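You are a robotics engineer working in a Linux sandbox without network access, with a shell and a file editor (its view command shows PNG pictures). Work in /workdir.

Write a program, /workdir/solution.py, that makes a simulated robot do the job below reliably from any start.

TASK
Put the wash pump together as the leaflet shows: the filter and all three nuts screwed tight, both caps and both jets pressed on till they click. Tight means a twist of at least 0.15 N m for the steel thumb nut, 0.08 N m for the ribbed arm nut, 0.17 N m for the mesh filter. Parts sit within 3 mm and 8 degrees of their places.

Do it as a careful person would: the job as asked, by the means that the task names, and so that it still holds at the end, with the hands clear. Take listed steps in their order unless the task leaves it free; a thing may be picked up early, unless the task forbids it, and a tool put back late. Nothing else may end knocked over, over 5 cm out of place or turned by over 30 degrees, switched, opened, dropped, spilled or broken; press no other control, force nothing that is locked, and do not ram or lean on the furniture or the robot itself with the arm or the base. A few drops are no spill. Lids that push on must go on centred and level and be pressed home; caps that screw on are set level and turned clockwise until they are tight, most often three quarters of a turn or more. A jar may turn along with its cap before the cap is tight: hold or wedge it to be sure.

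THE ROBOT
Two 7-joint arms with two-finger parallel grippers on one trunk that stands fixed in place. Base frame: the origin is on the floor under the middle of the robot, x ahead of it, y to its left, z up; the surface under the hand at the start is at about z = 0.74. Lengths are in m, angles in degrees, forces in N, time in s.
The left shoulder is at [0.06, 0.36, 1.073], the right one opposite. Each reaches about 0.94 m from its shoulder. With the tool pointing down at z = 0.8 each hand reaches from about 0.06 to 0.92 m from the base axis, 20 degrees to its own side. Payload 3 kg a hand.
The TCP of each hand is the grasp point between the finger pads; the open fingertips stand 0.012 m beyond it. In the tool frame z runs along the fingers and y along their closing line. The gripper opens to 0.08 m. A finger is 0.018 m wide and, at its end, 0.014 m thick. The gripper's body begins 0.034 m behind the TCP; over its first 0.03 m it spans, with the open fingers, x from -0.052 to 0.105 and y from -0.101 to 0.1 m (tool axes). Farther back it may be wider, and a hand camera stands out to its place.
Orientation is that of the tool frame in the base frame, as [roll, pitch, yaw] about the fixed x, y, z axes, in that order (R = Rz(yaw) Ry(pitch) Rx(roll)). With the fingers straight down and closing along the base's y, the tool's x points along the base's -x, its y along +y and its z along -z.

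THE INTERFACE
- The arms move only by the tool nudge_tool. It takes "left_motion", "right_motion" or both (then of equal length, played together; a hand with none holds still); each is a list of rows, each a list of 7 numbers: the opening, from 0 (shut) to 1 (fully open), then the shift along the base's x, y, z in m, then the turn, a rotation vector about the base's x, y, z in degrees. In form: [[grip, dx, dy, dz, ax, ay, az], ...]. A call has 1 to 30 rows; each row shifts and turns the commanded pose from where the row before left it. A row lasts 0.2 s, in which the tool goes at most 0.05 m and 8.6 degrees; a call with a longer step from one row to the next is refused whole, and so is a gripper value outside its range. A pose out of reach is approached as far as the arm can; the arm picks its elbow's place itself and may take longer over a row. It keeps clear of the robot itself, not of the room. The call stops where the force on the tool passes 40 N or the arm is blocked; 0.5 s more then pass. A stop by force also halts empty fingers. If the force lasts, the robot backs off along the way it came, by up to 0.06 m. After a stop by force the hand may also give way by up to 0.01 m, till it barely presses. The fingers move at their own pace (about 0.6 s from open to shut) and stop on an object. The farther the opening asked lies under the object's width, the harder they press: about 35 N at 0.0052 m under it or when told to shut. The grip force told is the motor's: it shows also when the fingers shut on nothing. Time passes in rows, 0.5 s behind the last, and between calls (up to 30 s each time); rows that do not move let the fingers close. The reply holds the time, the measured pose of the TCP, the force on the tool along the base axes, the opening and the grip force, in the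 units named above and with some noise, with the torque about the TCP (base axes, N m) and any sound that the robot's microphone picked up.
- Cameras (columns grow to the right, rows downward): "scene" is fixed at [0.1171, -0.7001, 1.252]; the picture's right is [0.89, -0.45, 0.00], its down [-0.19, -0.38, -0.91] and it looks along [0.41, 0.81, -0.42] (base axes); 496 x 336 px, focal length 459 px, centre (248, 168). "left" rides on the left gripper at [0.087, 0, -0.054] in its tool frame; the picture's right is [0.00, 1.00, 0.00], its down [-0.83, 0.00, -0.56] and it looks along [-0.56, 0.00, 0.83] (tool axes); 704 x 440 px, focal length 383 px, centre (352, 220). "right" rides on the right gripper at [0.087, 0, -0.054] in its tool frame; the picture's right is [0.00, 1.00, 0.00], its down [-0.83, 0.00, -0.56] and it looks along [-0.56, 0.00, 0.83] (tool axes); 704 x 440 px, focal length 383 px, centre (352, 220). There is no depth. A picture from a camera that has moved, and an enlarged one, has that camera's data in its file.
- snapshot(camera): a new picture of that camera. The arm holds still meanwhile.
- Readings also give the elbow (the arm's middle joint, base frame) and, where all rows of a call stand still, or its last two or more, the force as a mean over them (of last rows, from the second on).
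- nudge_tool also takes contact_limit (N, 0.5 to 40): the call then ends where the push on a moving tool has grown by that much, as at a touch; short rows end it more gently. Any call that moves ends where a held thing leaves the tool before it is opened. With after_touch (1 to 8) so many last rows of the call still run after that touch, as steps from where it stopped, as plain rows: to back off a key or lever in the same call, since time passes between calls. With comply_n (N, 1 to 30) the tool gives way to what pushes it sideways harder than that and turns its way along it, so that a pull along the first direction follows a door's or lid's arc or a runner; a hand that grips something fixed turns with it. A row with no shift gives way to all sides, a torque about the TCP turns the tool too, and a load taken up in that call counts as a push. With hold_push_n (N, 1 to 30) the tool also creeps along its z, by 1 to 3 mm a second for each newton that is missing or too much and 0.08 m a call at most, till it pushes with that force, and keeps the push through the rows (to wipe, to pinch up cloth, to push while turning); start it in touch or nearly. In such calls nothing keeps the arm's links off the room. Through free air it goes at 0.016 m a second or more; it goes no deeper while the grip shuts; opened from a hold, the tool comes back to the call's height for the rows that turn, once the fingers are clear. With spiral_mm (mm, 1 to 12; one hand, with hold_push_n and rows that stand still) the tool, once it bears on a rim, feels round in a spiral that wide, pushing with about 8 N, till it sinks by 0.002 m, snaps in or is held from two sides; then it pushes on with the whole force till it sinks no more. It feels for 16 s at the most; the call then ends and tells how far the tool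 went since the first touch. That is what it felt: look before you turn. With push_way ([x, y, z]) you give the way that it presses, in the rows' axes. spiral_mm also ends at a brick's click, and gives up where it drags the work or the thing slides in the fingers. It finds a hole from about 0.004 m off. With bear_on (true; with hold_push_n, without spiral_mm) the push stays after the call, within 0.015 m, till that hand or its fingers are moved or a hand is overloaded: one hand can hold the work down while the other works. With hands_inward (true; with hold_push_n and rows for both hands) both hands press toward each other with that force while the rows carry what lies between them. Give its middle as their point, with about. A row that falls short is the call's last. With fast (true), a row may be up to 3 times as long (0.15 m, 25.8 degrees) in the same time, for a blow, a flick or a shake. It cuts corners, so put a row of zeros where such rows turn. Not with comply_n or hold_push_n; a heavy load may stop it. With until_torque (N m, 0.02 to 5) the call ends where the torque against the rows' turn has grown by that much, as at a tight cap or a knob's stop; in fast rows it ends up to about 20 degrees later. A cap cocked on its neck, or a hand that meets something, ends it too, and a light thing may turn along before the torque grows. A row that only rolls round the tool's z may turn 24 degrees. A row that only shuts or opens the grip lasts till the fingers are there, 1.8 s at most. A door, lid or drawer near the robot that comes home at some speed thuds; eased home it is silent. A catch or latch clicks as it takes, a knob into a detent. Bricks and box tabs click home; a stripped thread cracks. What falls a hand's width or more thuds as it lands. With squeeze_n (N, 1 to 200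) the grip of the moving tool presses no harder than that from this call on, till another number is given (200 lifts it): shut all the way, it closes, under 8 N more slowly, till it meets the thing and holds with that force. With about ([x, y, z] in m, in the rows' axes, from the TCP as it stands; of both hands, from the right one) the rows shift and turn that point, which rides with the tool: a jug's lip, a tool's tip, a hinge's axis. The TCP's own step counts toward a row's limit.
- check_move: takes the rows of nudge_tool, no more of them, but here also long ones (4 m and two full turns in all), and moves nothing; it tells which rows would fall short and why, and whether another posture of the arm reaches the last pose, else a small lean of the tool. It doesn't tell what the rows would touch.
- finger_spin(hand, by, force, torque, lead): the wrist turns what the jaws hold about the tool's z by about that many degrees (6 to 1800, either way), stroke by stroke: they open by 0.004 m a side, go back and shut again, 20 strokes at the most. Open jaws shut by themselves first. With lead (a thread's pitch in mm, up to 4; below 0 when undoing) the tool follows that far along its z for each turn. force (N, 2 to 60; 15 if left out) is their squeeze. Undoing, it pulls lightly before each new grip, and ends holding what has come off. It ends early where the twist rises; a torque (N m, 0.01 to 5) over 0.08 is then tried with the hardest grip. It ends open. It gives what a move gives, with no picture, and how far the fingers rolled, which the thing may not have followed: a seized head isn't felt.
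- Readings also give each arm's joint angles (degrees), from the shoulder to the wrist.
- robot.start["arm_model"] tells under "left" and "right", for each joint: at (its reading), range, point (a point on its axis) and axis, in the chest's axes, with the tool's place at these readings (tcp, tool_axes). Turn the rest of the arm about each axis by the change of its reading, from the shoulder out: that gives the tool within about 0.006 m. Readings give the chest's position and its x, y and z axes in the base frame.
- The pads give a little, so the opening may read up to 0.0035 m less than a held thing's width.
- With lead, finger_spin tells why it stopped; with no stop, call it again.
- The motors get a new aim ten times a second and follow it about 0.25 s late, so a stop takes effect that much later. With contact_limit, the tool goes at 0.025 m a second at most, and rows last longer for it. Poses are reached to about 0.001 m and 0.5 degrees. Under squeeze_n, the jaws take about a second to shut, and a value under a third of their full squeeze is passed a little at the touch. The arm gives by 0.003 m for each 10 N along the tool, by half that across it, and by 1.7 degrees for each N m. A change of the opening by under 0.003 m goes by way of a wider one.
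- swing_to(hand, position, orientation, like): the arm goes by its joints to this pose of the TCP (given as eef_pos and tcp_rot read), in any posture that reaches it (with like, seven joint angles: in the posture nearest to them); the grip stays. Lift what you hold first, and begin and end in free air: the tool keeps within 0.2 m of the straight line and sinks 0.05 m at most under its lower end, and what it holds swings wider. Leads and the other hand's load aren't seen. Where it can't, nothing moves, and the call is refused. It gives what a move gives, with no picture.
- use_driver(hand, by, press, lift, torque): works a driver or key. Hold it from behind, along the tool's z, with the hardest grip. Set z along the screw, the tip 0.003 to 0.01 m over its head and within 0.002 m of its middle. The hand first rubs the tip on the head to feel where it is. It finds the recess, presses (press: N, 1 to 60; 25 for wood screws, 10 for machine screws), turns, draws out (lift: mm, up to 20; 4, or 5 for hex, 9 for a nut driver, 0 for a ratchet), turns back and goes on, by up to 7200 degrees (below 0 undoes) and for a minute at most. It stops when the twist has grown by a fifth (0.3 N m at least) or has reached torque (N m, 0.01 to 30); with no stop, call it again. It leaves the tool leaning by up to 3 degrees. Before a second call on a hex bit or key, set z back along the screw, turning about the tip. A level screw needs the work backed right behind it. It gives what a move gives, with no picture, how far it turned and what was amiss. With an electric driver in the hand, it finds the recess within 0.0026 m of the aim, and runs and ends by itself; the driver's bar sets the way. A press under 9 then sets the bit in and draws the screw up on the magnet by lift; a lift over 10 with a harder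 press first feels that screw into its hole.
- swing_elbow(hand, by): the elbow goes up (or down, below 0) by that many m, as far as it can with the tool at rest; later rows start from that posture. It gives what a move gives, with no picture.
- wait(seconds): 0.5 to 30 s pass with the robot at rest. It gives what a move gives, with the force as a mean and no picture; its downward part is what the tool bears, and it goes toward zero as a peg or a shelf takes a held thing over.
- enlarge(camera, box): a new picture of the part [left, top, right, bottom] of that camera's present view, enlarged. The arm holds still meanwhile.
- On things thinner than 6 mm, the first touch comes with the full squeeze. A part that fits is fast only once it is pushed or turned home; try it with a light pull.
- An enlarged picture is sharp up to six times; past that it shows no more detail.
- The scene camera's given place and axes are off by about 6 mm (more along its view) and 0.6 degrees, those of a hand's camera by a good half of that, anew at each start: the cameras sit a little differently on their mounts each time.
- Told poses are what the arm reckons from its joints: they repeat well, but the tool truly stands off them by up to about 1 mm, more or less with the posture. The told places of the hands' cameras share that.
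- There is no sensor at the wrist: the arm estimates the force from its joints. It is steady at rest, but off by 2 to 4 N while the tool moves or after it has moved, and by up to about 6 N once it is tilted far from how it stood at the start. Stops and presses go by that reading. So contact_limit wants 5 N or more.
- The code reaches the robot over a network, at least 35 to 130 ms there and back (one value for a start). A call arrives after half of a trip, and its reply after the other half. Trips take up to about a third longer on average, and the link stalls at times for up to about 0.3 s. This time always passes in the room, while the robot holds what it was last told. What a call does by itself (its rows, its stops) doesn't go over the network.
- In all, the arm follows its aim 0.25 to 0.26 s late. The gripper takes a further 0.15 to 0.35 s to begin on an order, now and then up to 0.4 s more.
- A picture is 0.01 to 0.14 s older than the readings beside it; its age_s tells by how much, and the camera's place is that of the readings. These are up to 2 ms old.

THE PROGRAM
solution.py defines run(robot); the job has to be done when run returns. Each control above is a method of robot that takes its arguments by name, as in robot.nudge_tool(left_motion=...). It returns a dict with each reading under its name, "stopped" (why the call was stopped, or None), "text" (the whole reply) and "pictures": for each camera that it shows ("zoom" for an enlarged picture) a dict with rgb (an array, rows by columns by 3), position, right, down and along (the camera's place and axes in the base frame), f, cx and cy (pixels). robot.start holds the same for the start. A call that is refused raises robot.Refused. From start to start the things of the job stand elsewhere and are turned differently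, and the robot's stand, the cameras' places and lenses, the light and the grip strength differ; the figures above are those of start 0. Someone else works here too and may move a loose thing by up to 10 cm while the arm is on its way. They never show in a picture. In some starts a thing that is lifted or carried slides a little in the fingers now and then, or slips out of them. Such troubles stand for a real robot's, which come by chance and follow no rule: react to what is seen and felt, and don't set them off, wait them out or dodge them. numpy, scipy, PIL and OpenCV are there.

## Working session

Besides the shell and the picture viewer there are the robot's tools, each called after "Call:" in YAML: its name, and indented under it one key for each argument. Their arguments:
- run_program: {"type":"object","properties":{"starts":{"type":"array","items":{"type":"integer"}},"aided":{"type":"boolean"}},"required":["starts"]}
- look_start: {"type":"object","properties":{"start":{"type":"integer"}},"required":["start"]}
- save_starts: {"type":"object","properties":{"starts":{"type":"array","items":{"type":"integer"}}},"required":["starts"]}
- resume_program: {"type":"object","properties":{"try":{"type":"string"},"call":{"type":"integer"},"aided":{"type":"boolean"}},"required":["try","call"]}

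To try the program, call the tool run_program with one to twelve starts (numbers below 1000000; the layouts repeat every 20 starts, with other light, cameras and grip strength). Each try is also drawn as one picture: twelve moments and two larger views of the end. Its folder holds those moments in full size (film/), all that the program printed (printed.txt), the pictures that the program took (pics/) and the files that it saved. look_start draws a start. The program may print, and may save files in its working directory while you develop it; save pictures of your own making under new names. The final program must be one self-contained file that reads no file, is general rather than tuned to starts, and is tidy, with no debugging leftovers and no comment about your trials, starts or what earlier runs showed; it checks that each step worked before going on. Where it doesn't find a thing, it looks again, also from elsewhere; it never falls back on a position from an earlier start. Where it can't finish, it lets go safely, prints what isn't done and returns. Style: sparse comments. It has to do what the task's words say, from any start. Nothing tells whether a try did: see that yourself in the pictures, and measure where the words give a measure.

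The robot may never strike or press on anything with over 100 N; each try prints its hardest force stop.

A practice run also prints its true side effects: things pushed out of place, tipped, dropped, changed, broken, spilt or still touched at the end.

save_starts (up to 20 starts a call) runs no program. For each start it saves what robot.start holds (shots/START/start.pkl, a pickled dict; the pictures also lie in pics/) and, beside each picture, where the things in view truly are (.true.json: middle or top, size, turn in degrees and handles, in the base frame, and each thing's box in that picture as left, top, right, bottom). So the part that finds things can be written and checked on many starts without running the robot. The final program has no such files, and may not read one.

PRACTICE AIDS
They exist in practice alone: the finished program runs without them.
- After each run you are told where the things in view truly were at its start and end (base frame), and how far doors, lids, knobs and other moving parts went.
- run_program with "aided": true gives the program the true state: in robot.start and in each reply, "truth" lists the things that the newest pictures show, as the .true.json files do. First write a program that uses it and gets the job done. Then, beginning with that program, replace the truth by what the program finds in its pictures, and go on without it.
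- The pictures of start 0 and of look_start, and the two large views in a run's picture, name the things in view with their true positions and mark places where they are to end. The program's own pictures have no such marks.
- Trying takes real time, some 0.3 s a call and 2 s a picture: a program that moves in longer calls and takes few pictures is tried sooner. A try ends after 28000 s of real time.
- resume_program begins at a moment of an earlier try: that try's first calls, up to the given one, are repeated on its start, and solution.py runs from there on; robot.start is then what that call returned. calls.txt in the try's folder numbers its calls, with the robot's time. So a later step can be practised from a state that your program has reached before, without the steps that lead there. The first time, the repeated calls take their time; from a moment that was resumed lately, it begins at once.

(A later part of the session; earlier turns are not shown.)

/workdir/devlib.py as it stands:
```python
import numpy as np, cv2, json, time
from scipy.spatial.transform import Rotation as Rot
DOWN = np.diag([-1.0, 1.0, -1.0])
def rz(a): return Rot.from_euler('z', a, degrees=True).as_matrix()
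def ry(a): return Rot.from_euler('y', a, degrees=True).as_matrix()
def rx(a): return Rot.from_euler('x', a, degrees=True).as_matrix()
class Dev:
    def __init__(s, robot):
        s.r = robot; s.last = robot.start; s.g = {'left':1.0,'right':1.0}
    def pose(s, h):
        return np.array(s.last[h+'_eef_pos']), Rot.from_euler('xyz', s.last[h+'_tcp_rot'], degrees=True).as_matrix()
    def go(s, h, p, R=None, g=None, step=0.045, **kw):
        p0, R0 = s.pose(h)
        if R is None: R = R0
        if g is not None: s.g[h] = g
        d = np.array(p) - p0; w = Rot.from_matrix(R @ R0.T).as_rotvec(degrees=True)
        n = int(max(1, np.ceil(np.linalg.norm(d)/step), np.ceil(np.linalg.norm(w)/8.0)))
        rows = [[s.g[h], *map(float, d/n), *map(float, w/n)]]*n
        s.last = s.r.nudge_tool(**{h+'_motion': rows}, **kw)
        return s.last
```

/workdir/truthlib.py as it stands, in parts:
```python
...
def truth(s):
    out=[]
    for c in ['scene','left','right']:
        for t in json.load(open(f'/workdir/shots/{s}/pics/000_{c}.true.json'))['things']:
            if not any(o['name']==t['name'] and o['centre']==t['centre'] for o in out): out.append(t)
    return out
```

View /tmp/leaf.png

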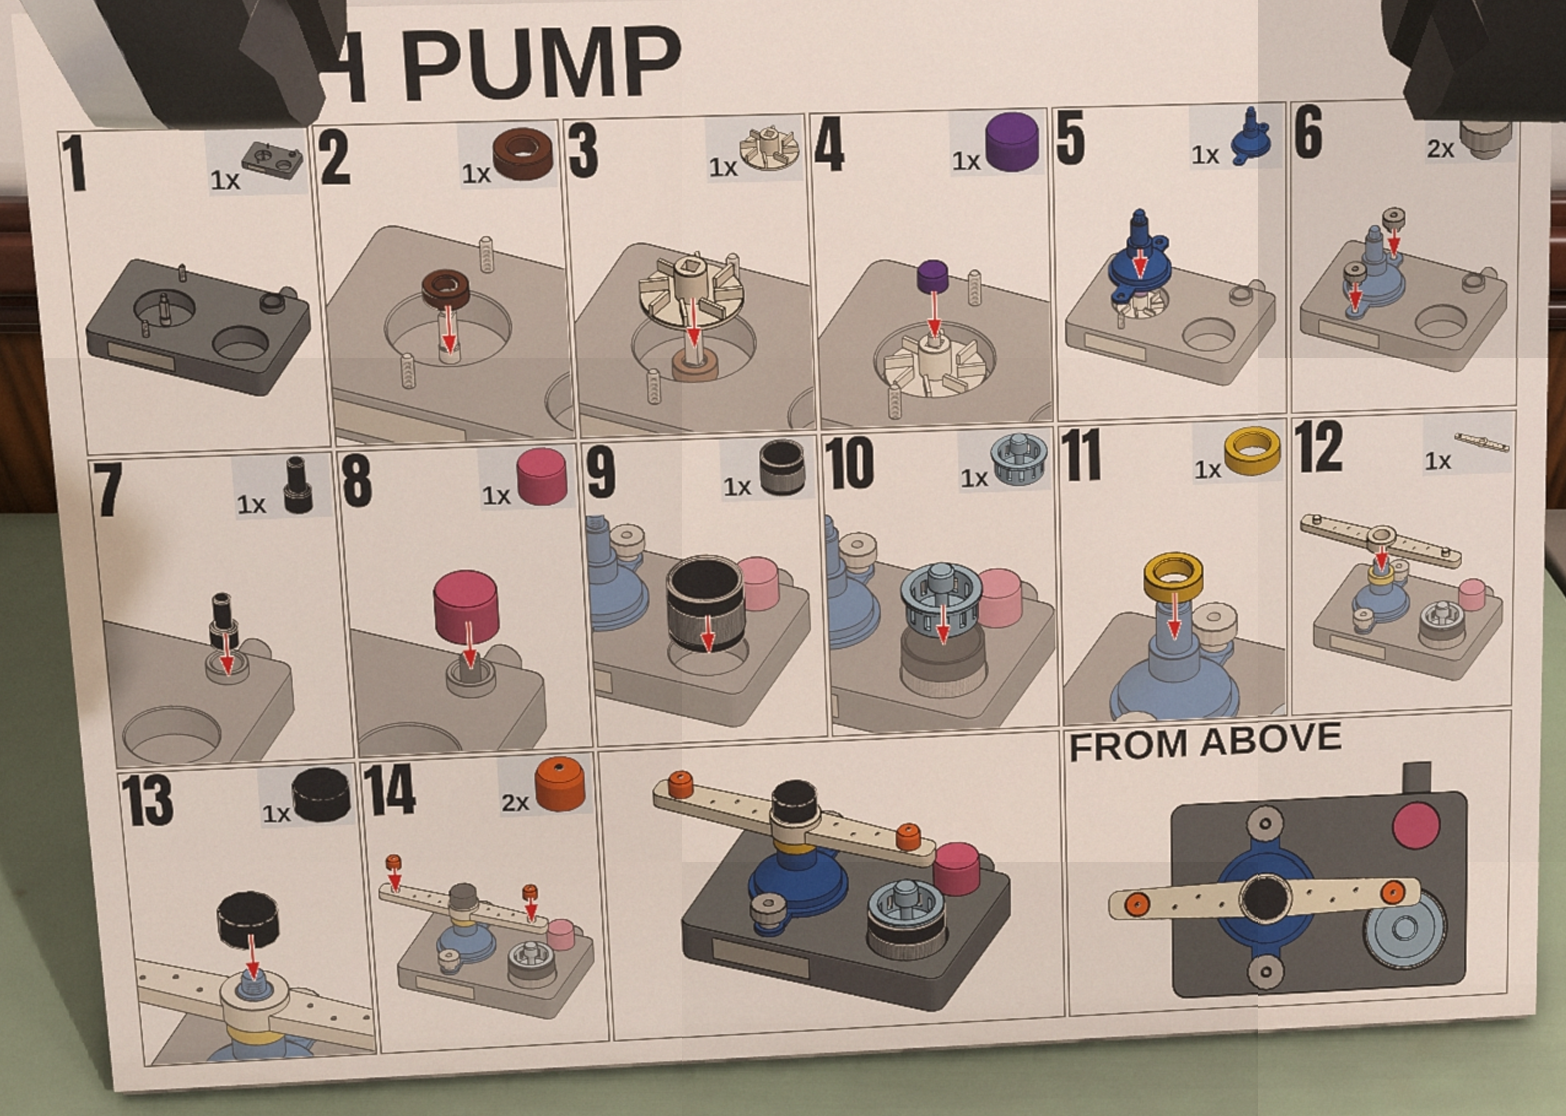

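```bash
cd /workdir
cat >> devlib.py <<'E'
CAM = np.array([0.087, 0, -0.054]); ALONG = np.array([-0.5625, 0, 0.8268])
def view_pose(target, dist, yaw=0, pitch=0):
    R = rz(yaw) @ ry(pitch) @ DOWN
    return np.array(target) - R @ (CAM + ALONG*dist), R
def proj(pic, P):
    d = np.asarray(P) - pic['position']; z = d @ pic['along']
    return np.stack([pic['cx'] + pic['f']*(d @ pic['right'])/z, pic['cy'] + pic['f']*(d @ pic['down'])/z], -1)
def zoom(robot, h, pic0, P, rad):
    u, v = proj(pic0, P); k = pic0['f']*rad/((np.array(P)-pic0['position']) @ pic0['along'])
    hh = max(k, 37); ww = hh*1.6
    u = np.clip(u, ww, 704-ww); v = np.clip(v, hh, 440-hh)
    return robot.enlarge(camera=h, box=[int(u-ww), int(v-hh), int(u+ww), int(v+hh)])
def campic(d, h):
    p, R = d.pose(h)
    return dict(position=p+R@CAM, along=R@ALONG, right=R@np.array([0,1.,0]), down=R@np.array([-0.8268,0,-0.5625]), f=382.6, cx=352, cy=220)
E
cat devlib.py > solution.py; cat >> solution.py <<'E'
def run(robot):
    d = Dev(robot)
    T = robot.start['truth']
    print(T if not isinstance(T, list) else T[:3])
    r = d.go('left', [0.45, 0.5, 1.1])
    c = np.array([0.512, 0.054, 0.77])
    for yaw, pitch, dist in [(0, 34, 0.25), (0,0,0.24), (60,0,0.24), (120,0,0.24), (-45,0,0.24)]:
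        r = d.go('right', *view_pose(c, dist, yaw, pitch)); print(r['stopped'], r['right_joint angles'])
        robot.wait(seconds=0.5)
        r = robot.snapshot(camera='right')
        for off in [(0,0.03,0),(0.04,-0.06,0),(-0.02,-0.05,0)]:
            zoom(robot, 'right', r['pictures']['right'], c+np.array(off), 0.045)
E
```

```text
(no output)
```

Call:
run_program:
  starts: [0]
  aided: true

```text
start 0: the program ran to its end; ended at 23 s after 31 calls; force stops 0; side effects: none; picture: runs/003_start0/film.png
truly, at the start (base frame, m): pump housing middle [0.512, 0.054, 0.764], turned -87.0 degrees; shaft seal middle [0.574, 0.256, 0.744], turned 44.0 degrees; pump impeller middle [0.638, 0.229, 0.75], turned -102.0 degrees; pump cover middle [0.446, 0.29, 0.778], turned -16.0 degrees; thrust ring middle [0.64, 0.317, 0.745], turned 58.0 degrees; spare spray arm middle [0.34, 0.072, 0.749], turned -59.0 degrees; drain valve middle [0.549, 0.182, 0.757], turned 37.0 degrees; coarse strainer middle [0.4, -0.098, 0.759], turned 111.0 degrees; impeller cap middle [0.528, 0.229, 0.745], turned -134.0 degrees; steel thumb nut middle [0.671, -0.217, 0.749], turned -160.0 degrees; steel thumb nut middle [0.624, -0.064, 0.749], turned -11.0 degrees; ribbed arm nut middle [0.402, -0.179, 0.748], turned 88.0 degrees; spray jet middle [0.341, -0.16, 0.746], turned 159.0 degrees; spray jet middle [0.3, -0.062, 0.746], turned -144.0 degrees; valve cap middle [0.631, 0.095, 0.752], turned -177.0 degrees; mesh filter middle [0.491, -0.11, 0.763], turned -57.0 degrees
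truly, at the end (base frame, m): pump housing middle [0.512, 0.054, 0.764], turned -87.0 degrees; shaft seal middle [0.574, 0.256, 0.744], turned 44.0 degrees; pump impeller middle [0.638, 0.229, 0.75], turned -102.0 degrees; pump cover middle [0.446, 0.29, 0.778], turned -16.0 degrees; thrust ring middle [0.64, 0.317, 0.745], turned 58.0 degrees; spare spray arm middle [0.34, 0.072, 0.749], turned -59.0 degrees; drain valve middle [0.549, 0.182, 0.757], turned 37.0 degrees; coarse strainer middle [0.4, -0.098, 0.759], turned 111.0 degrees; impeller cap middle [0.528, 0.229, 0.745], turned -134.0 degrees; steel thumb nut middle [0.671, -0.217, 0.749], turned -160.0 degrees; steel thumb nut middle [0.624, -0.064, 0.749], turned -11.0 degrees; ribbed arm nut middle [0.402, -0.179, 0.748], turned 88.0 degrees; spray jet middle [0.341, -0.16, 0.746], turned 159.0 degrees; spray jet middle [0.3, -0.062, 0.746], turned -144.0 degrees; valve cap middle [0.631, 0.095, 0.752], turned -177.0 degrees; mesh filter middle [0.491, -0.11, 0.763], turned -57.0 degrees
[{'name': 'pump housing', 'centre': [0.512, 0.054, 0.764], 'size': [0.19, 0.146, 0.048], 'yaw': -87.0, 'tilt': 0, 'foot_top_z': [0.74, 0.788]}, {'name': 'shaft seal', 'centre': [0.574, 0.256, 0.744], 'size': [0.022, 0.022, 0.008], 'yaw': 44.0, 'tilt': 0, 'foot_top_z': [0.74, 0.748]}, {'name': 'pump impeller', 'centre': [0.638, 0.229, 0.75], 'size': [0.05, 0.05, 0.02], 'yaw': -102.0, 'tilt': 0, 'foot_top_z': [0.74, 0.76]}]
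None [23.5, 45.4, 15.8, 72.7, 8.6, 90.9, 35.6]
None [32.8, 17.6, 13.0, 120.9, -5.6, 41.8, 49.3]
None [20.9, 16.3, 20.4, 123.3, -8.0, 41.5, -13.9]
None [12.0, 23.4, 27.3, 114.6, -15.0, 45.3, -71.8]
None [43.2, 22.2, 3.9, 112.9, -2.0, 45.3, 93.6]
```

```bash
cd /workdir; cat > mont.py <<'E'
import sys,glob,cv2,numpy as np
# usage: mont.py out cols scale files...
out,cols,sc=sys.argv[1],int(sys.argv[2]),float(sys.argv[3]); fs=sys.argv[4:]
ims=[]
for f in fs:
    im=cv2.imread(f); 
    if '_scene' not in f and '/pics/' in f: im=np.ascontiguousarray(im[::-1,::-1])
    im=cv2.resize(im,None,fx=sc,fy=sc,interpolation=cv2.INTER_AREA)
    cv2.putText(im,f.split('/')[-1][:-4],(3,14),0,0.45,(0,255,255),1); ims.append(im)
h=max(i.shape[0] for i in ims); w=max(i.shape[1] for i in ims)
W=np.zeros((h*((len(ims)+cols-1)//cols),w*cols,3),np.uint8)
for k,i in enumerate(ims): W[h*(k//cols):h*(k//cols)+i.shape[0],w*(k%cols):w*(k%cols)+i.shape[1]]=i
cv2.imwrite(out,W)
E
ls runs/003_start0/pics/*.png | tail -20 | tr '\n' ' '; python3 mont.py /tmp/a.png 2 1 $(ls runs/003_start0/pics/*.png | tail -20 | head -8)
```

```text
runs/003_start0/pics/005_right.png runs/003_start0/pics/006_zoom.png runs/003_start0/pics/007_zoom.png runs/003_start0/pics/008_zoom.png runs/003_start0/pics/011_right.png runs/003_start0/pics/012_zoom.png runs/003_start0/pics/013_zoom.png runs/003_start0/pics/014_zoom.png runs/003_start0/pics/018_right.png runs/003_start0/pics/019_zoom.png runs/003_start0/pics/020_zoom.png runs/003_start0/pics/021_zoom.png runs/003_start0/pics/024_right.png runs/003_start0/pics/026_zoom.png runs/003_start0/pics/027_zoom.png runs/003_start0/pics/028_zoom.png runs/003_start0/pics/032_right.png runs/003_start0/pics/033_zoom.png runs/003_start0/pics/034_zoom.png runs/003_start0/pics/035_zoom.png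 
```

View /tmp/a.png

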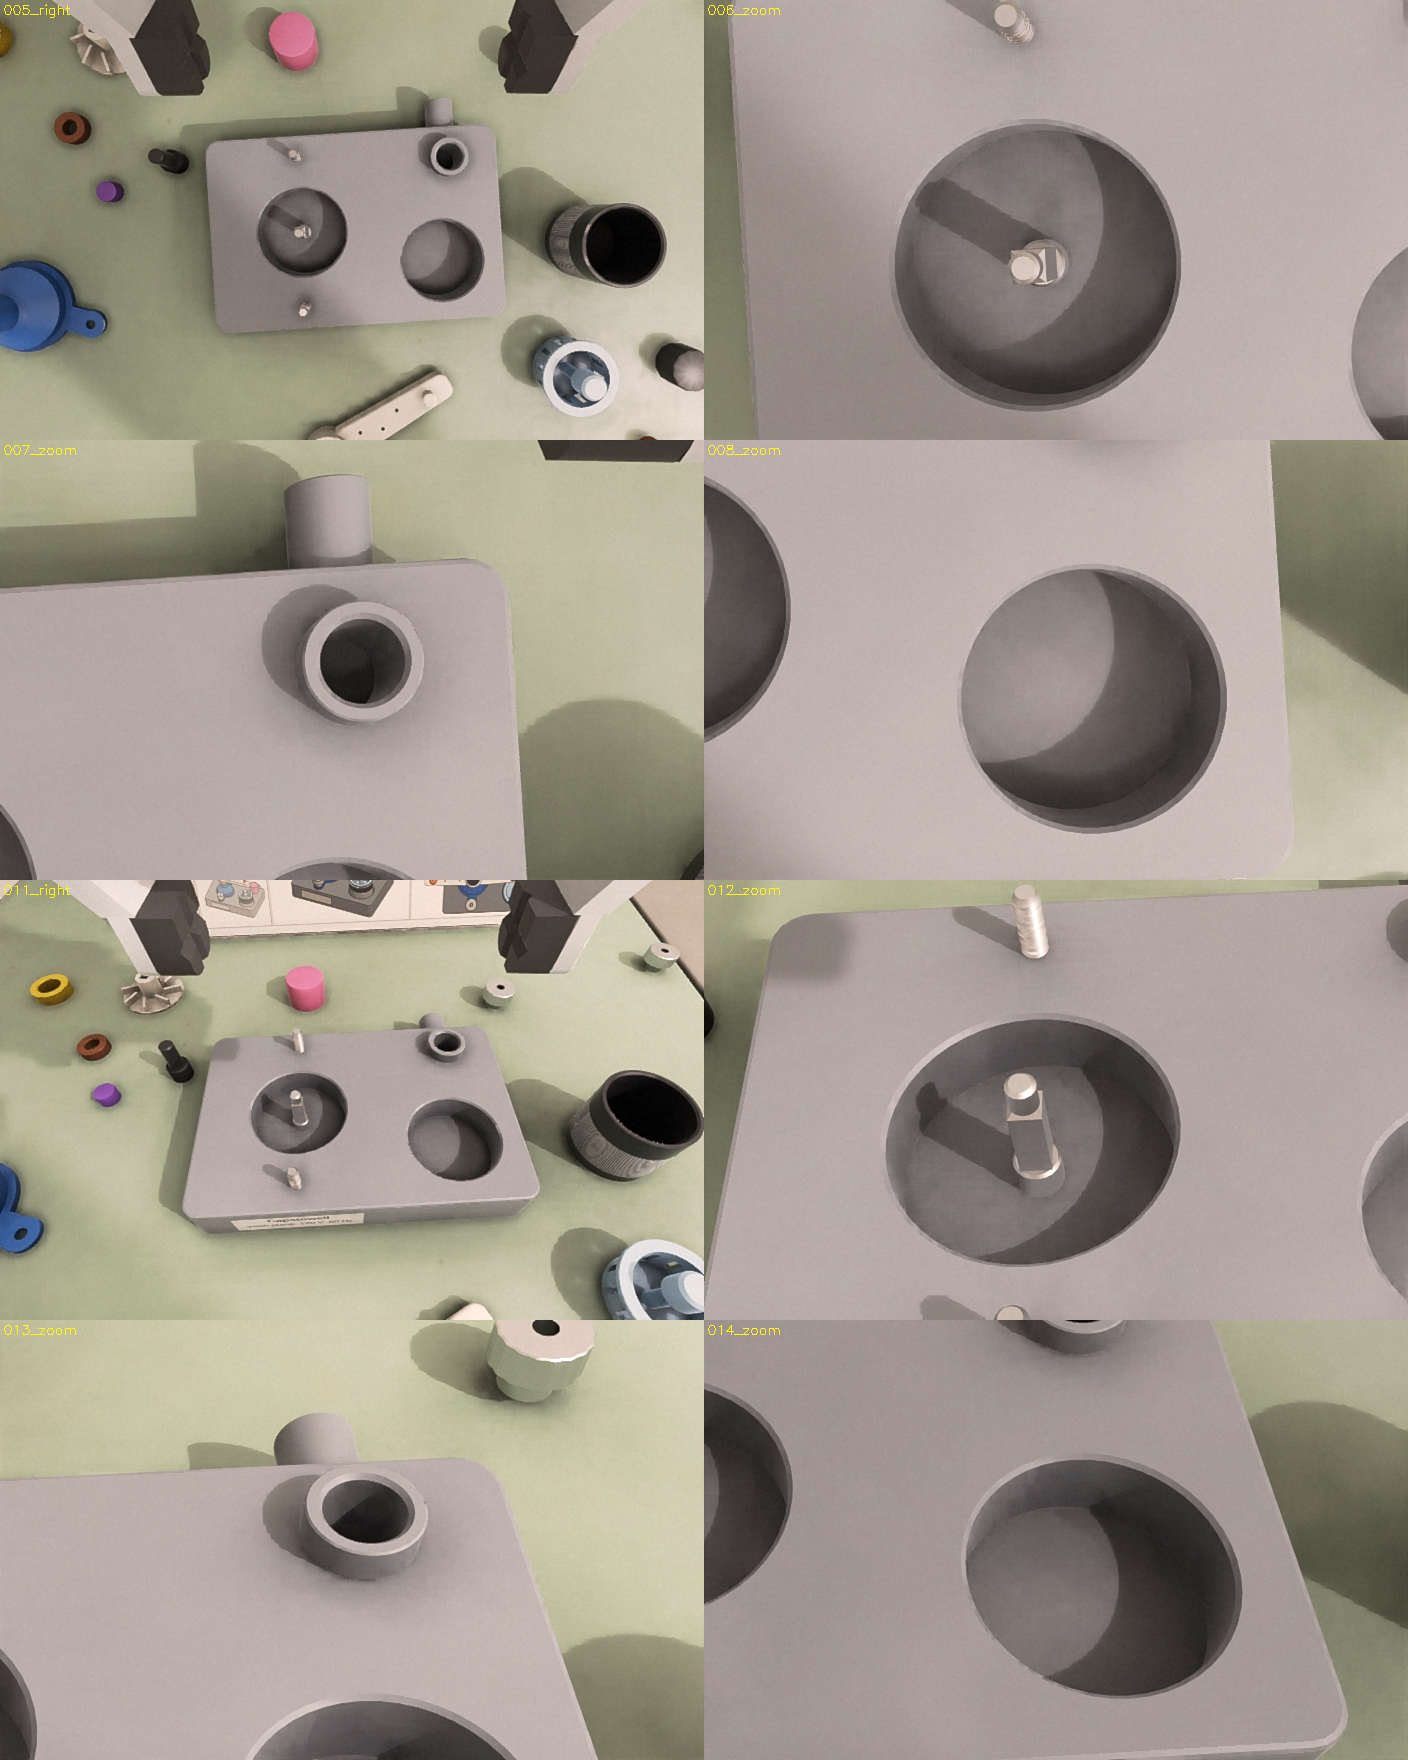

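```bash
cd /workdir; cat devlib.py > solution.py; cat >> solution.py <<'E'
def run(robot):
    d = Dev(robot)
    T = robot.start['truth']
    d.go('left', [0.4, 0.6, 1.1])
    for hand in ('right','left'):
        for t in T:
            c = np.array(t['centre'])
            if (c[1] > 0.06) != (hand == 'left'): continue
            rad = max(max(t['size'])*0.7, 0.012)
            if 'arm' in t['name'] and 'spray' in t['name']: rad = 0.07
            if 'housing' in t['name']: rad = 0.06
            for yaw, pitch, dist in [(0, 34, 0.22), (0,-28,0.26)]:
                r = d.go(hand, *view_pose(c, dist, yaw, pitch)); 
                if r['stopped']: print(r['stopped'])
                zoom(robot, hand, campic(d, hand), c, rad)
            print(t['name'])
        d.go('right', [0.4,-0.5,1.05], DOWN)
E
```

```text
(no output)
```

Call:
run_program:
  starts: [0]
  aided: true

```text
start 0: the program ran to its end; ended at 95 s after 67 calls; force stops 0; side effects: none; picture: runs/004_start0/film.png
truly, at the start (base frame, m): pump housing middle [0.512, 0.054, 0.764], turned -87.0 degrees; shaft seal middle [0.574, 0.256, 0.744], turned 44.0 degrees; pump impeller middle [0.638, 0.229, 0.75], turned -102.0 degrees; pump cover middle [0.446, 0.29, 0.778], turned -16.0 degrees; thrust ring middle [0.64, 0.317, 0.745], turned 58.0 degrees; spare spray arm middle [0.34, 0.072, 0.749], turned -59.0 degrees; drain valve middle [0.549, 0.182, 0.757], turned 37.0 degrees; coarse strainer middle [0.4, -0.098, 0.759], turned 111.0 degrees; impeller cap middle [0.528, 0.229, 0.745], turned -134.0 degrees; steel thumb nut middle [0.671, -0.217, 0.749], turned -160.0 degrees; steel thumb nut middle [0.624, -0.064, 0.749], turned -11.0 degrees; ribbed arm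 nut middle [0.402, -0.179, 0.748], turned 88.0 degrees; spray jet middle [0.341, -0.16, 0.746], turned 159.0 degrees; spray jet middle [0.3, -0.062, 0.746], turned -144.0 degrees; valve cap middle [0.631, 0.095, 0.752], turned -177.0 degrees; mesh filter middle [0.491, -0.11, 0.763], turned -57.0 degrees
truly, at the end (base frame, m): pump housing middle [0.512, 0.054, 0.764], turned -87.0 degrees; shaft seal middle [0.574, 0.256, 0.744], turned 44.0 degrees; pump impeller middle [0.638, 0.229, 0.75], turned -102.0 degrees; pump cover middle [0.446, 0.29, 0.778], turned -16.0 degrees; thrust ring middle [0.64, 0.317, 0.745], turned 58.0 degrees; spare spray arm middle [0.34, 0.072, 0.749], turned -59.0 degrees; drain valve middle [0.549, 0.182, 0.757], turned 37.0 degrees; coarse strainer middle [0.4, -0.098, 0.759], turned 111.0 degrees; impeller cap middle [0.528, 0.229, 0.745], turned -134.0 degrees; steel thumb nut middle [0.671, -0.217, 0.749], turned -160.0 degrees; steel thumb nut middle [0.624, -0.064, 0.749], turned -11.0 degrees; ribbed arm nut middle [0.402, -0.179, 0.748], turned 88.0 degrees; spray jet middle [0.341, -0.16, 0.746], turned 159.0 degrees; spray jet middle [0.3, -0.062, 0.746], turned -144.0 degrees; valve cap middle [0.631, 0.095, 0.752], turned -177.0 degrees; mesh filter middle [0.491, -0.11, 0.763], turned -57.0 degrees
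pump housing
coarse strainer
steel thumb nut
steel thumb nut
ribbed arm nut
spray jet
spray jet
mesh filter
shaft seal
pump impeller
pump cover
thrust ring
spare spray arm
drain valve
impeller cap
valve cap
```

```bash
cd /workdir; cat > /tmp/m.py <<'E'
import glob,cv2,numpy as np
fs=sorted(glob.glob('runs/004_start0/pics/*zoom.png'))
ims=[]
for f in fs:
    im=np.ascontiguousarray(cv2.imread(f)[::-1,::-1]); w=im.shape[1]
    im=cv2.resize(im[:,w//2-220:w//2+220],(330,330),interpolation=cv2.INTER_AREA)
    im=(255*(im/255.)**0.75).astype(np.uint8)
    cv2.putText(im,f.split('/')[-1][:3],(3,14),0,0.45,(0,0,255),1); ims.append(im)
idx=[2,3,4,5,8,9,10,11,14,15,16,17,18,19,20,21,22,23,24,25,26,27,28,29,30,31,0,1,6,7]
W=np.vstack([np.hstack([ims[i] for i in idx[k:k+6]]) for k in range(0,30,6)])
cv2.imwrite('/tmp/a.png',W)
E
python3 /tmp/m.py
```

```text
(no output)
```

View /tmp/a.png

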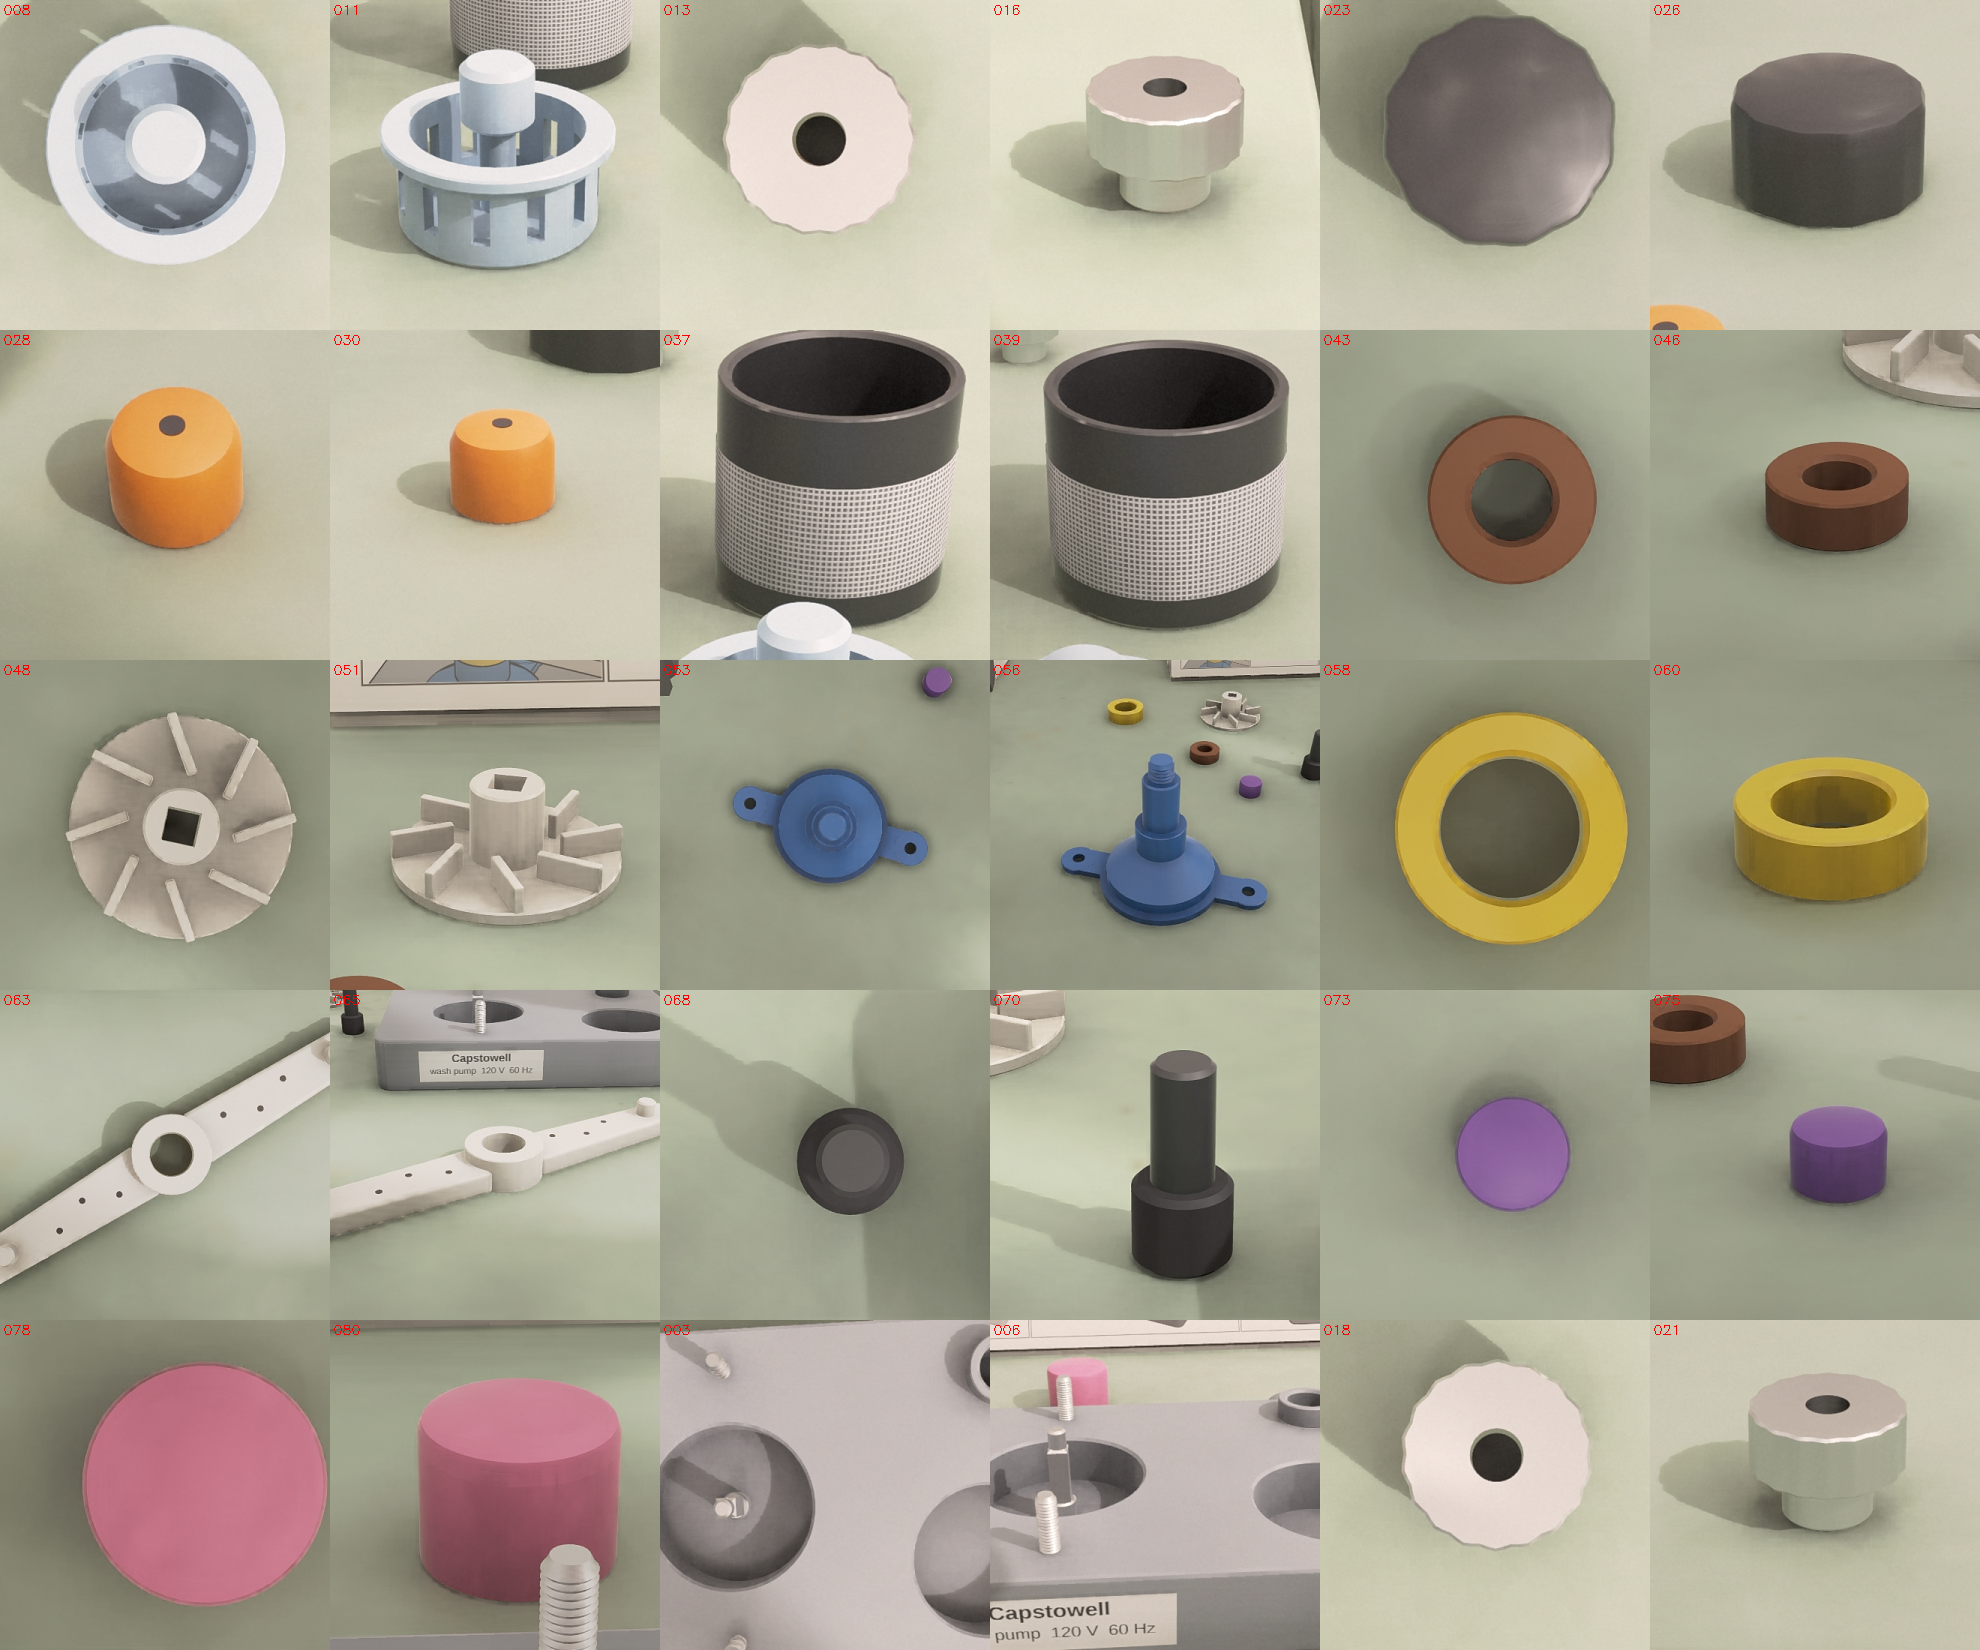

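```bash
cd /workdir; python3 -c "
import pickle,numpy as np
from scipy.spatial.transform import Rotation as Rot
np.set_printoptions(precision=4,suppress=True,linewidth=200)
for s in range(8):
    st=pickle.load(open(f'shots/{s}/start.pkl','rb'))
    for h in ['left','right']:
        m=st['arm_model'][h]; R=np.array(m['tool_axes']).T; p=np.array(st[h+'_eef_pos']); c=st['pictures'][h]
        print(s,h[0],R.T@(c['position']-p),R.T@c['along'],R.T@c['right'],c['f'],c['cx'],c['cy'])
"
python3 -c "
import pickle,numpy as np,cv2
ims=[]
for s in range(12):
    st=pickle.load(open(f'/workdir/shots/{s}/start.pkl','rb'))
    ims.append(cv2.resize(st['pictures']['left']['rgb'][::-1,::-1,::-1],None,fx=0.7,fy=0.7,interpolation=cv2.INTER_AREA))
cv2.imwrite('/tmp/a.png',np.vstack([np.hstack(ims[k:k+4]) for k in range(0,12,4)]))"
```

```text
0 l [ 0.086   0.0002 -0.054 ] [-0.5623 -0.0011  0.8269] [-0.0007  1.      0.0009] 382.6 352.0 220.0
0 r [ 0.0874  0.0011 -0.054 ] [-0.5622 -0.0009  0.827 ] [-0.0005  1.      0.0007] 382.6 352.0 220.0
1 l [ 0.0861 -0.     -0.0539] [-0.5612  0.0001  0.8277] [0.0007 1.     0.0004] 382.6 352.0 220.0
1 r [ 0.0872  0.0009 -0.0535] [-0.5612 -0.0004  0.8276] [0.0004 1.     0.0007] 382.6 352.0 220.0
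2 l [ 0.0843 -0.0006 -0.0508] [-0.5629 -0.0012  0.8266] [-0.0009  1.      0.001 ] 382.6 352.0 220.0
2 r [ 0.0854  0.0005 -0.0542] [-0.5627 -0.0014  0.8267] [-0.0012  1.      0.001 ] 382.6 352.0 220.0
3 l [ 0.0863  0.0002 -0.0543] [-0.5622 -0.      0.827 ] [-0.0006  1.     -0.0004] 382.6 352.0 220.0
3 r [ 0.0876  0.001  -0.0538] [-0.5624 -0.0003  0.8269] [-0.0009  1.     -0.0003] 382.6 352.0 220.0
4 l [ 0.086  -0.0005 -0.0543] [-0.561   0.0008  0.8279] [ 0.0005  1.     -0.0007] 382.6 352.0 220.0
4 r [ 0.0856  0.0011 -0.0539] [-0.5611  0.0007  0.8277] [ 0.0001  1.     -0.0009] 382.6 352.0 220.0
5 l [ 0.0871  0.0003 -0.0541] [-0.563   0.0029  0.8264] [ 0.0018  1.     -0.0022] 382.6 352.0 220.0
5 r [ 0.087  -0.0012 -0.0537] [-0.5632  0.0029  0.8263] [ 0.0016  1.     -0.0024] 382.6 352.0 220.0
6 l [ 0.0865  0.0004 -0.0544] [-0.5611 -0.0002  0.8278] [0.0001 1.     0.0003] 382.6 352.0 220.0
6 r [ 0.0879  0.0004 -0.0539] [-0.5612  0.0001  0.8278] [0.0004 1.     0.0002] 382.6 352.0 220.0
7 l [ 0.086   0.     -0.0544] [-0.5635  0.002   0.8261] [ 0.0003  1.     -0.0022] 382.6 352.0 220.0
7 r [ 0.0877  0.0009 -0.054 ] [-0.5632  0.0019  0.8264] [ 0.0005  1.     -0.0021] 382.6 352.0 220.0
```

View /tmp/a.png

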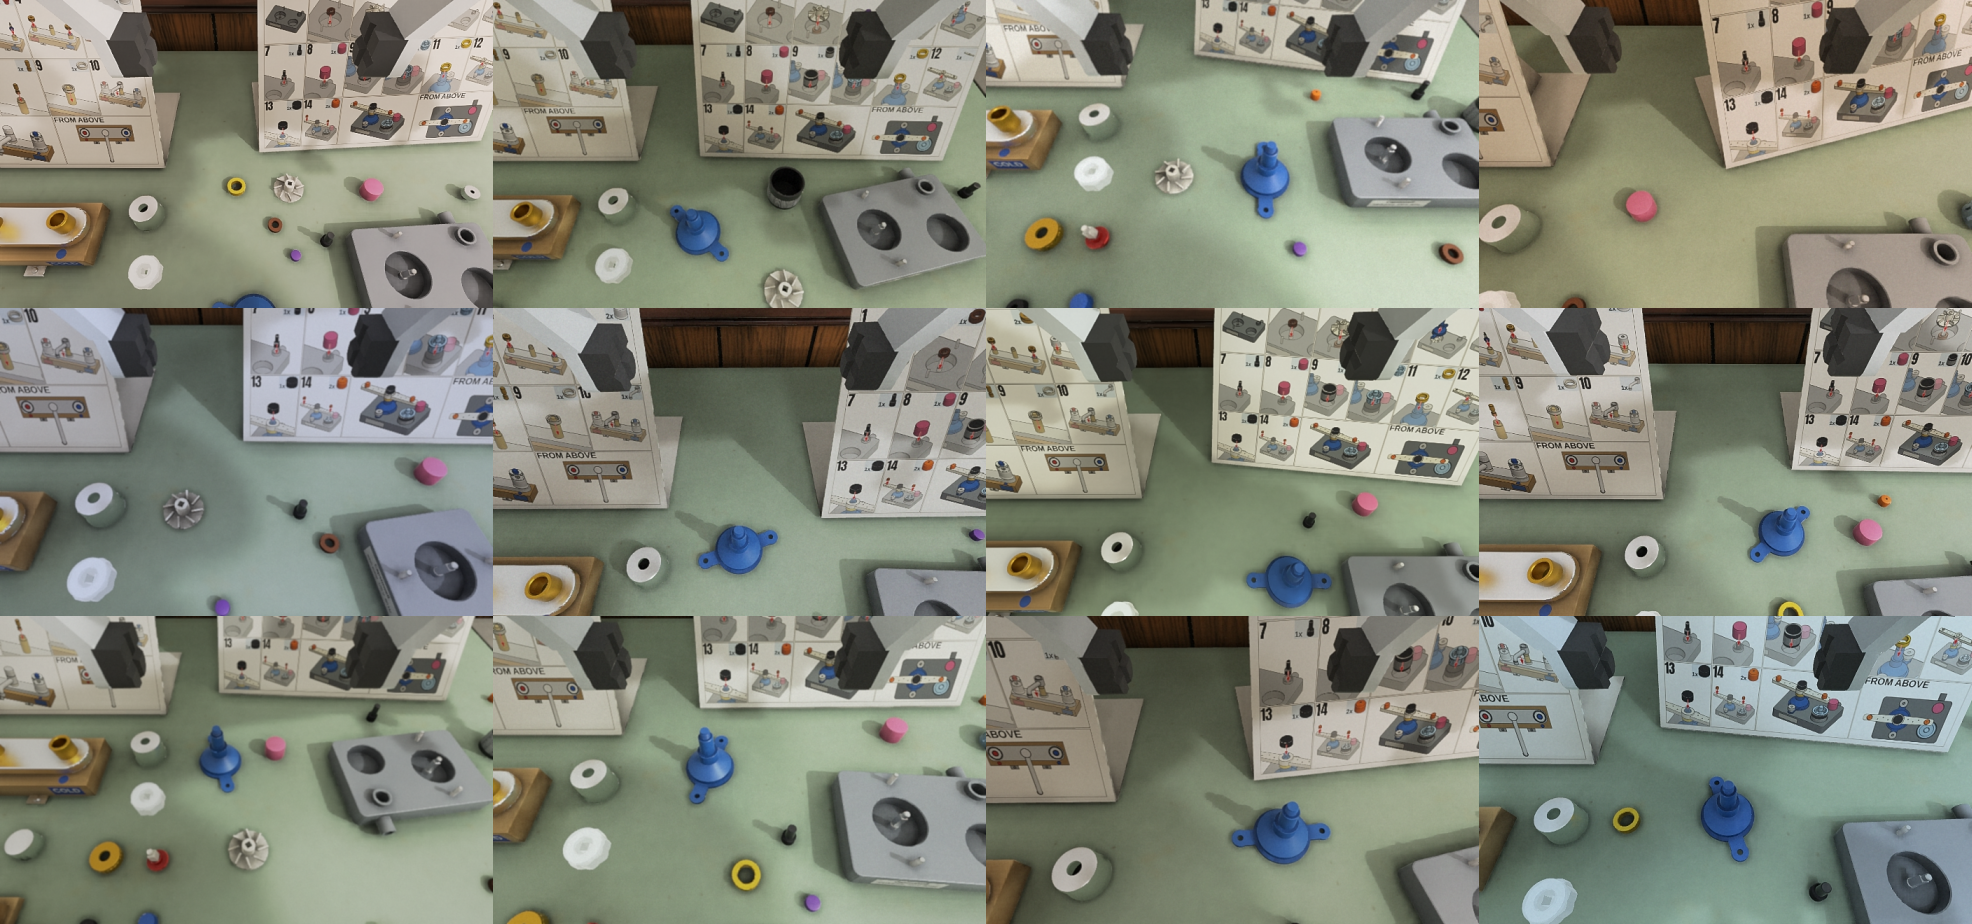

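```bash
cd /workdir; cat >> devlib.py <<'E'
import pickle
LOG = []
def rec(d, h, r, tag=''):
    pic = r['pictures'].get('zoom') or r['pictures'][h]
    LOG.append(dict(hand=h, tag=tag, pos=d.last[h+'_eef_pos'], rot=d.last[h+'_tcp_rot'], q=d.last[h+'_joint angles'], gap=d.last[h+'_finger_gap'], pic=dict(pic)))
def dump(): pickle.dump(LOG, open('log.pkl','wb'))
E
cat devlib.py > solution.py; cat >> solution.py <<'E'
def run(robot):
    d = Dev(robot)
    d.go('left', [0.4, 0.6, 1.1])
    c = np.array([0.512, 0.054, 0.77])
    for hand, sg in (('right',1),('left',-1)):
        for yaw, pitch, dist in [(0, 20, 0.2), (0,0,0.19), (45,0,0.19), (90,0,0.19), (135,0,0.19), (180,0,0.19), (90,0,0.3), (0,0,0.3), (-45,0,0.19), (-90,0,0.19), (-45,0,0.19), (0,-25,0.22)]:
            p, R = view_pose(c, dist, yaw*sg, pitch)
            r = d.go(hand, p, R); 
            p1, R1 = d.pose(hand)
            print(hand, yaw, r['stopped'], r[hand+'_joint angles'], np.round((p1-p)*1000,1), np.round(Rot.from_matrix(R1@R.T).as_rotvec(degrees=True),1))
            d.last = robot.wait(seconds=0.5)
            r = robot.snapshot(camera=hand); rec(d, hand, r, 'full')
            if hand=='right' and yaw in (0,90,180):
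                pic = r['pictures'][hand]
                for off in [(0,0.035,0),(0.04,-0.06,0)]:
                    rec(d, hand, zoom(robot, hand, pic, c+np.array(off), 0.04), 'zoom')
        d.go(hand, [0.4,-0.5*sg,1.05], DOWN)
    p, R = view_pose([0.341, -0.16, 0.746], 0.22, 0, 34)
    d.go('right', [0.4,-0.2,0.95], DOWN)
    r = d.go('right', p, R); print(p, r['text'])
    p, R = view_pose([0.3, -0.06, 0.746], 0.26, 0, -28)
    r = d.go('right', p, R); print(p, r['text'])
    print(robot.check_move(right_motion=[[1,0.6,0.5,0,0,0,0]]))
    dump()
E
```

```text
(no output)
```

Call:
run_program:
  starts: [0]

```text
start 0: the program ran to its end; ended at 98 s after 93 calls; force stops 0; side effects: none; picture: runs/005_start0/film.png
truly, at the start (base frame, m): pump housing middle [0.512, 0.054, 0.764], turned -87.0 degrees; shaft seal middle [0.574, 0.256, 0.744], turned 44.0 degrees; pump impeller middle [0.638, 0.229, 0.75], turned -102.0 degrees; pump cover middle [0.446, 0.29, 0.778], turned -16.0 degrees; thrust ring middle [0.64, 0.317, 0.745], turned 58.0 degrees; spare spray arm middle [0.34, 0.072, 0.749], turned -59.0 degrees; drain valve middle [0.549, 0.182, 0.757], turned 37.0 degrees; coarse strainer middle [0.4, -0.098, 0.759], turned 111.0 degrees; impeller cap middle [0.528, 0.229, 0.745], turned -134.0 degrees; steel thumb nut middle [0.671, -0.217, 0.749], turned -160.0 degrees; steel thumb nut middle [0.624, -0.064, 0.749], turned -11.0 degrees; ribbed arm nut middle [0.402, -0.179, 0.748], turned 88.0 degrees; spray jet middle [0.341, -0.16, 0.746], turned 159.0 degrees; spray jet middle [0.3, -0.062, 0.746], turned -144.0 degrees; valve cap middle [0.631, 0.095, 0.752], turned -177.0 degrees; mesh filter middle [0.491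, -0.11, 0.763], turned -57.0 degrees
truly, at the end (base frame, m): pump housing middle [0.512, 0.054, 0.764], turned -87.0 degrees; shaft seal middle [0.574, 0.256, 0.744], turned 44.0 degrees; pump impeller middle [0.638, 0.229, 0.75], turned -102.0 degrees; pump cover middle [0.446, 0.29, 0.778], turned -16.0 degrees; thrust ring middle [0.64, 0.317, 0.745], turned 58.0 degrees; spare spray arm middle [0.34, 0.072, 0.749], turned -59.0 degrees; drain valve middle [0.549, 0.182, 0.757], turned 37.0 degrees; coarse strainer middle [0.4, -0.098, 0.759], turned 111.0 degrees; impeller cap middle [0.528, 0.229, 0.745], turned -134.0 degrees; steel thumb nut middle [0.671, -0.217, 0.749], turned -160.0 degrees; steel thumb nut middle [0.624, -0.064, 0.749], turned -11.0 degrees; ribbed arm nut middle [0.402, -0.179, 0.748], turned 88.0 degrees; spray jet middle [0.341, -0.16, 0.746], turned 159.0 degrees; spray jet middle [0.3, -0.062, 0.746], turned -144.0 degrees; valve cap middle [0.631, 0.095, 0.752], turned -177.0 degrees; mesh filter middle [0.491, -0.11, 0.763], turned -57.0 degrees
.5] [-0.2 -0.   0.4]
left -45 None [5.1, 19.8, 30.5, 128.3, -17.6, 36.2, 93.6] [-0.2  0.7 -0.2] [0.6 0.1 0. ]
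left -90 None [54.3, 19.5, -18.3, 126.1, 10.9, 35.2, 118.8] [-0.3  0.1  0.8] [-0.5 -0.3  0.6]
left -45 None [47.3, 17.4, -11.0, 128.7, 5.5, 34.7, 76.9] [ 0.4 -0.  -0.8] [ 0.3  0.1 -0.4]
left 0 None [65.5, 8.7, -29.0, 146.9, -64.8, 11.6, 99.7] [0.4 1.  0.2] [-0.3 -0.1 -0.4]
[ 0.3820514  -0.16        0.87258093] clock: 94.6
left_eef_pos: [0.3985, 0.5002, 1.05]
left_tcp_rot: [179.9, 0.6, -180.0]
left_ft_force: [0.7, 0.1, 1.0]
left_ft_torque: [0.12, -0.14, -0.07]
left_finger_gap: 0.08
left_grip_force: 0.0
left_joint angles: [37.5, -53.5, -53.3, 149.6, -42.2, 73.8, 12.6]
left_elbow: [-0.078, 0.549, 1.3008]
right_eef_pos: [0.3824, -0.1596, 0.873]
right_tcp_rot: [179.6, -34.2, -179.9]
right_ft_force: [0.2, 1.5, -2.1]
right_ft_torque: [-0.1, 0.09, 0.12]
right_finger_gap: 0.08
right_grip_force: 0.1
right_joint angles: [132.2, -30.5, -108.2, 138.3, -13.9, 64.2, 39.1]
right_elbow: [0.241, -0.4428, 1.3321]
right joints allow a turn about the tool's z of: [90.0, -280.0]
chest position: [-0.0001, 0.0001, 1.0729]
chest axes: [[1.0, 0.0001, 0.0001], [-0.0001, 1.0, -0.0001], [-0.0001, 0.0001, 1.0]]
[ 0.17211546 -0.06        0.86031012] clock: 98.2
left_eef_pos: [0.3987, 0.4999, 1.05]
left_tcp_rot: [179.9, 0.5, -180.0]
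left_ft_force: [-0.1, 0.3, 0.9]
left_ft_torque: [-0.06, -0.24, -0.01]
left_finger_gap: 0.08
left_grip_force: 0.1
left_joint angles: [37.5, -53.4, -53.3, 149.6, -42.2, 73.8, 12.6]
left_elbow: [-0.078, 0.549, 1.3008]
right_eef_pos: [0.1884, -0.0686, 0.8609]
right_tcp_rot: [-179.9, 23.4, 179.9]
right_ft_force: [2.4, 0.9, 0.1]
right_ft_torque: [-0.09, 0.16, -0.12]
right_finger_gap: 0.08
right_grip_force: 0.1
right_joint angles: [38.1, -13.0, 31.1, 170.7, -52.7, 19.2, 119.0]
right_elbow: [0.0319, -0.3283, 1.3971]
right hand out of reach, approached as far as the arm can: row 8 (row 8: the arm would meet the robot's body; short by 0.018 m and 5.0 degrees)
right joints allow a turn about the tool's z of: [0.0, -330.0]
chest position: [0.0, -0.0, 1.0729]
chest axes: [[1.0, 0.0, 0.0], [0.0, 1.0, 0.0], [0.0, 0.0, 1.0]]
{'stopped': None, 'text': 'right hand would fall short: row 1 (row 1: the arm is stretched; short by 0.225 m and 0.0 degrees; no clear posture reaches the last pose from here)', 'right hand would fall short': 'row 1 (row 1: the arm is stretched; short by 0.225 m and 0.0 degrees; no clear posture reaches the last pose from here)', 'pictures': {}}
```

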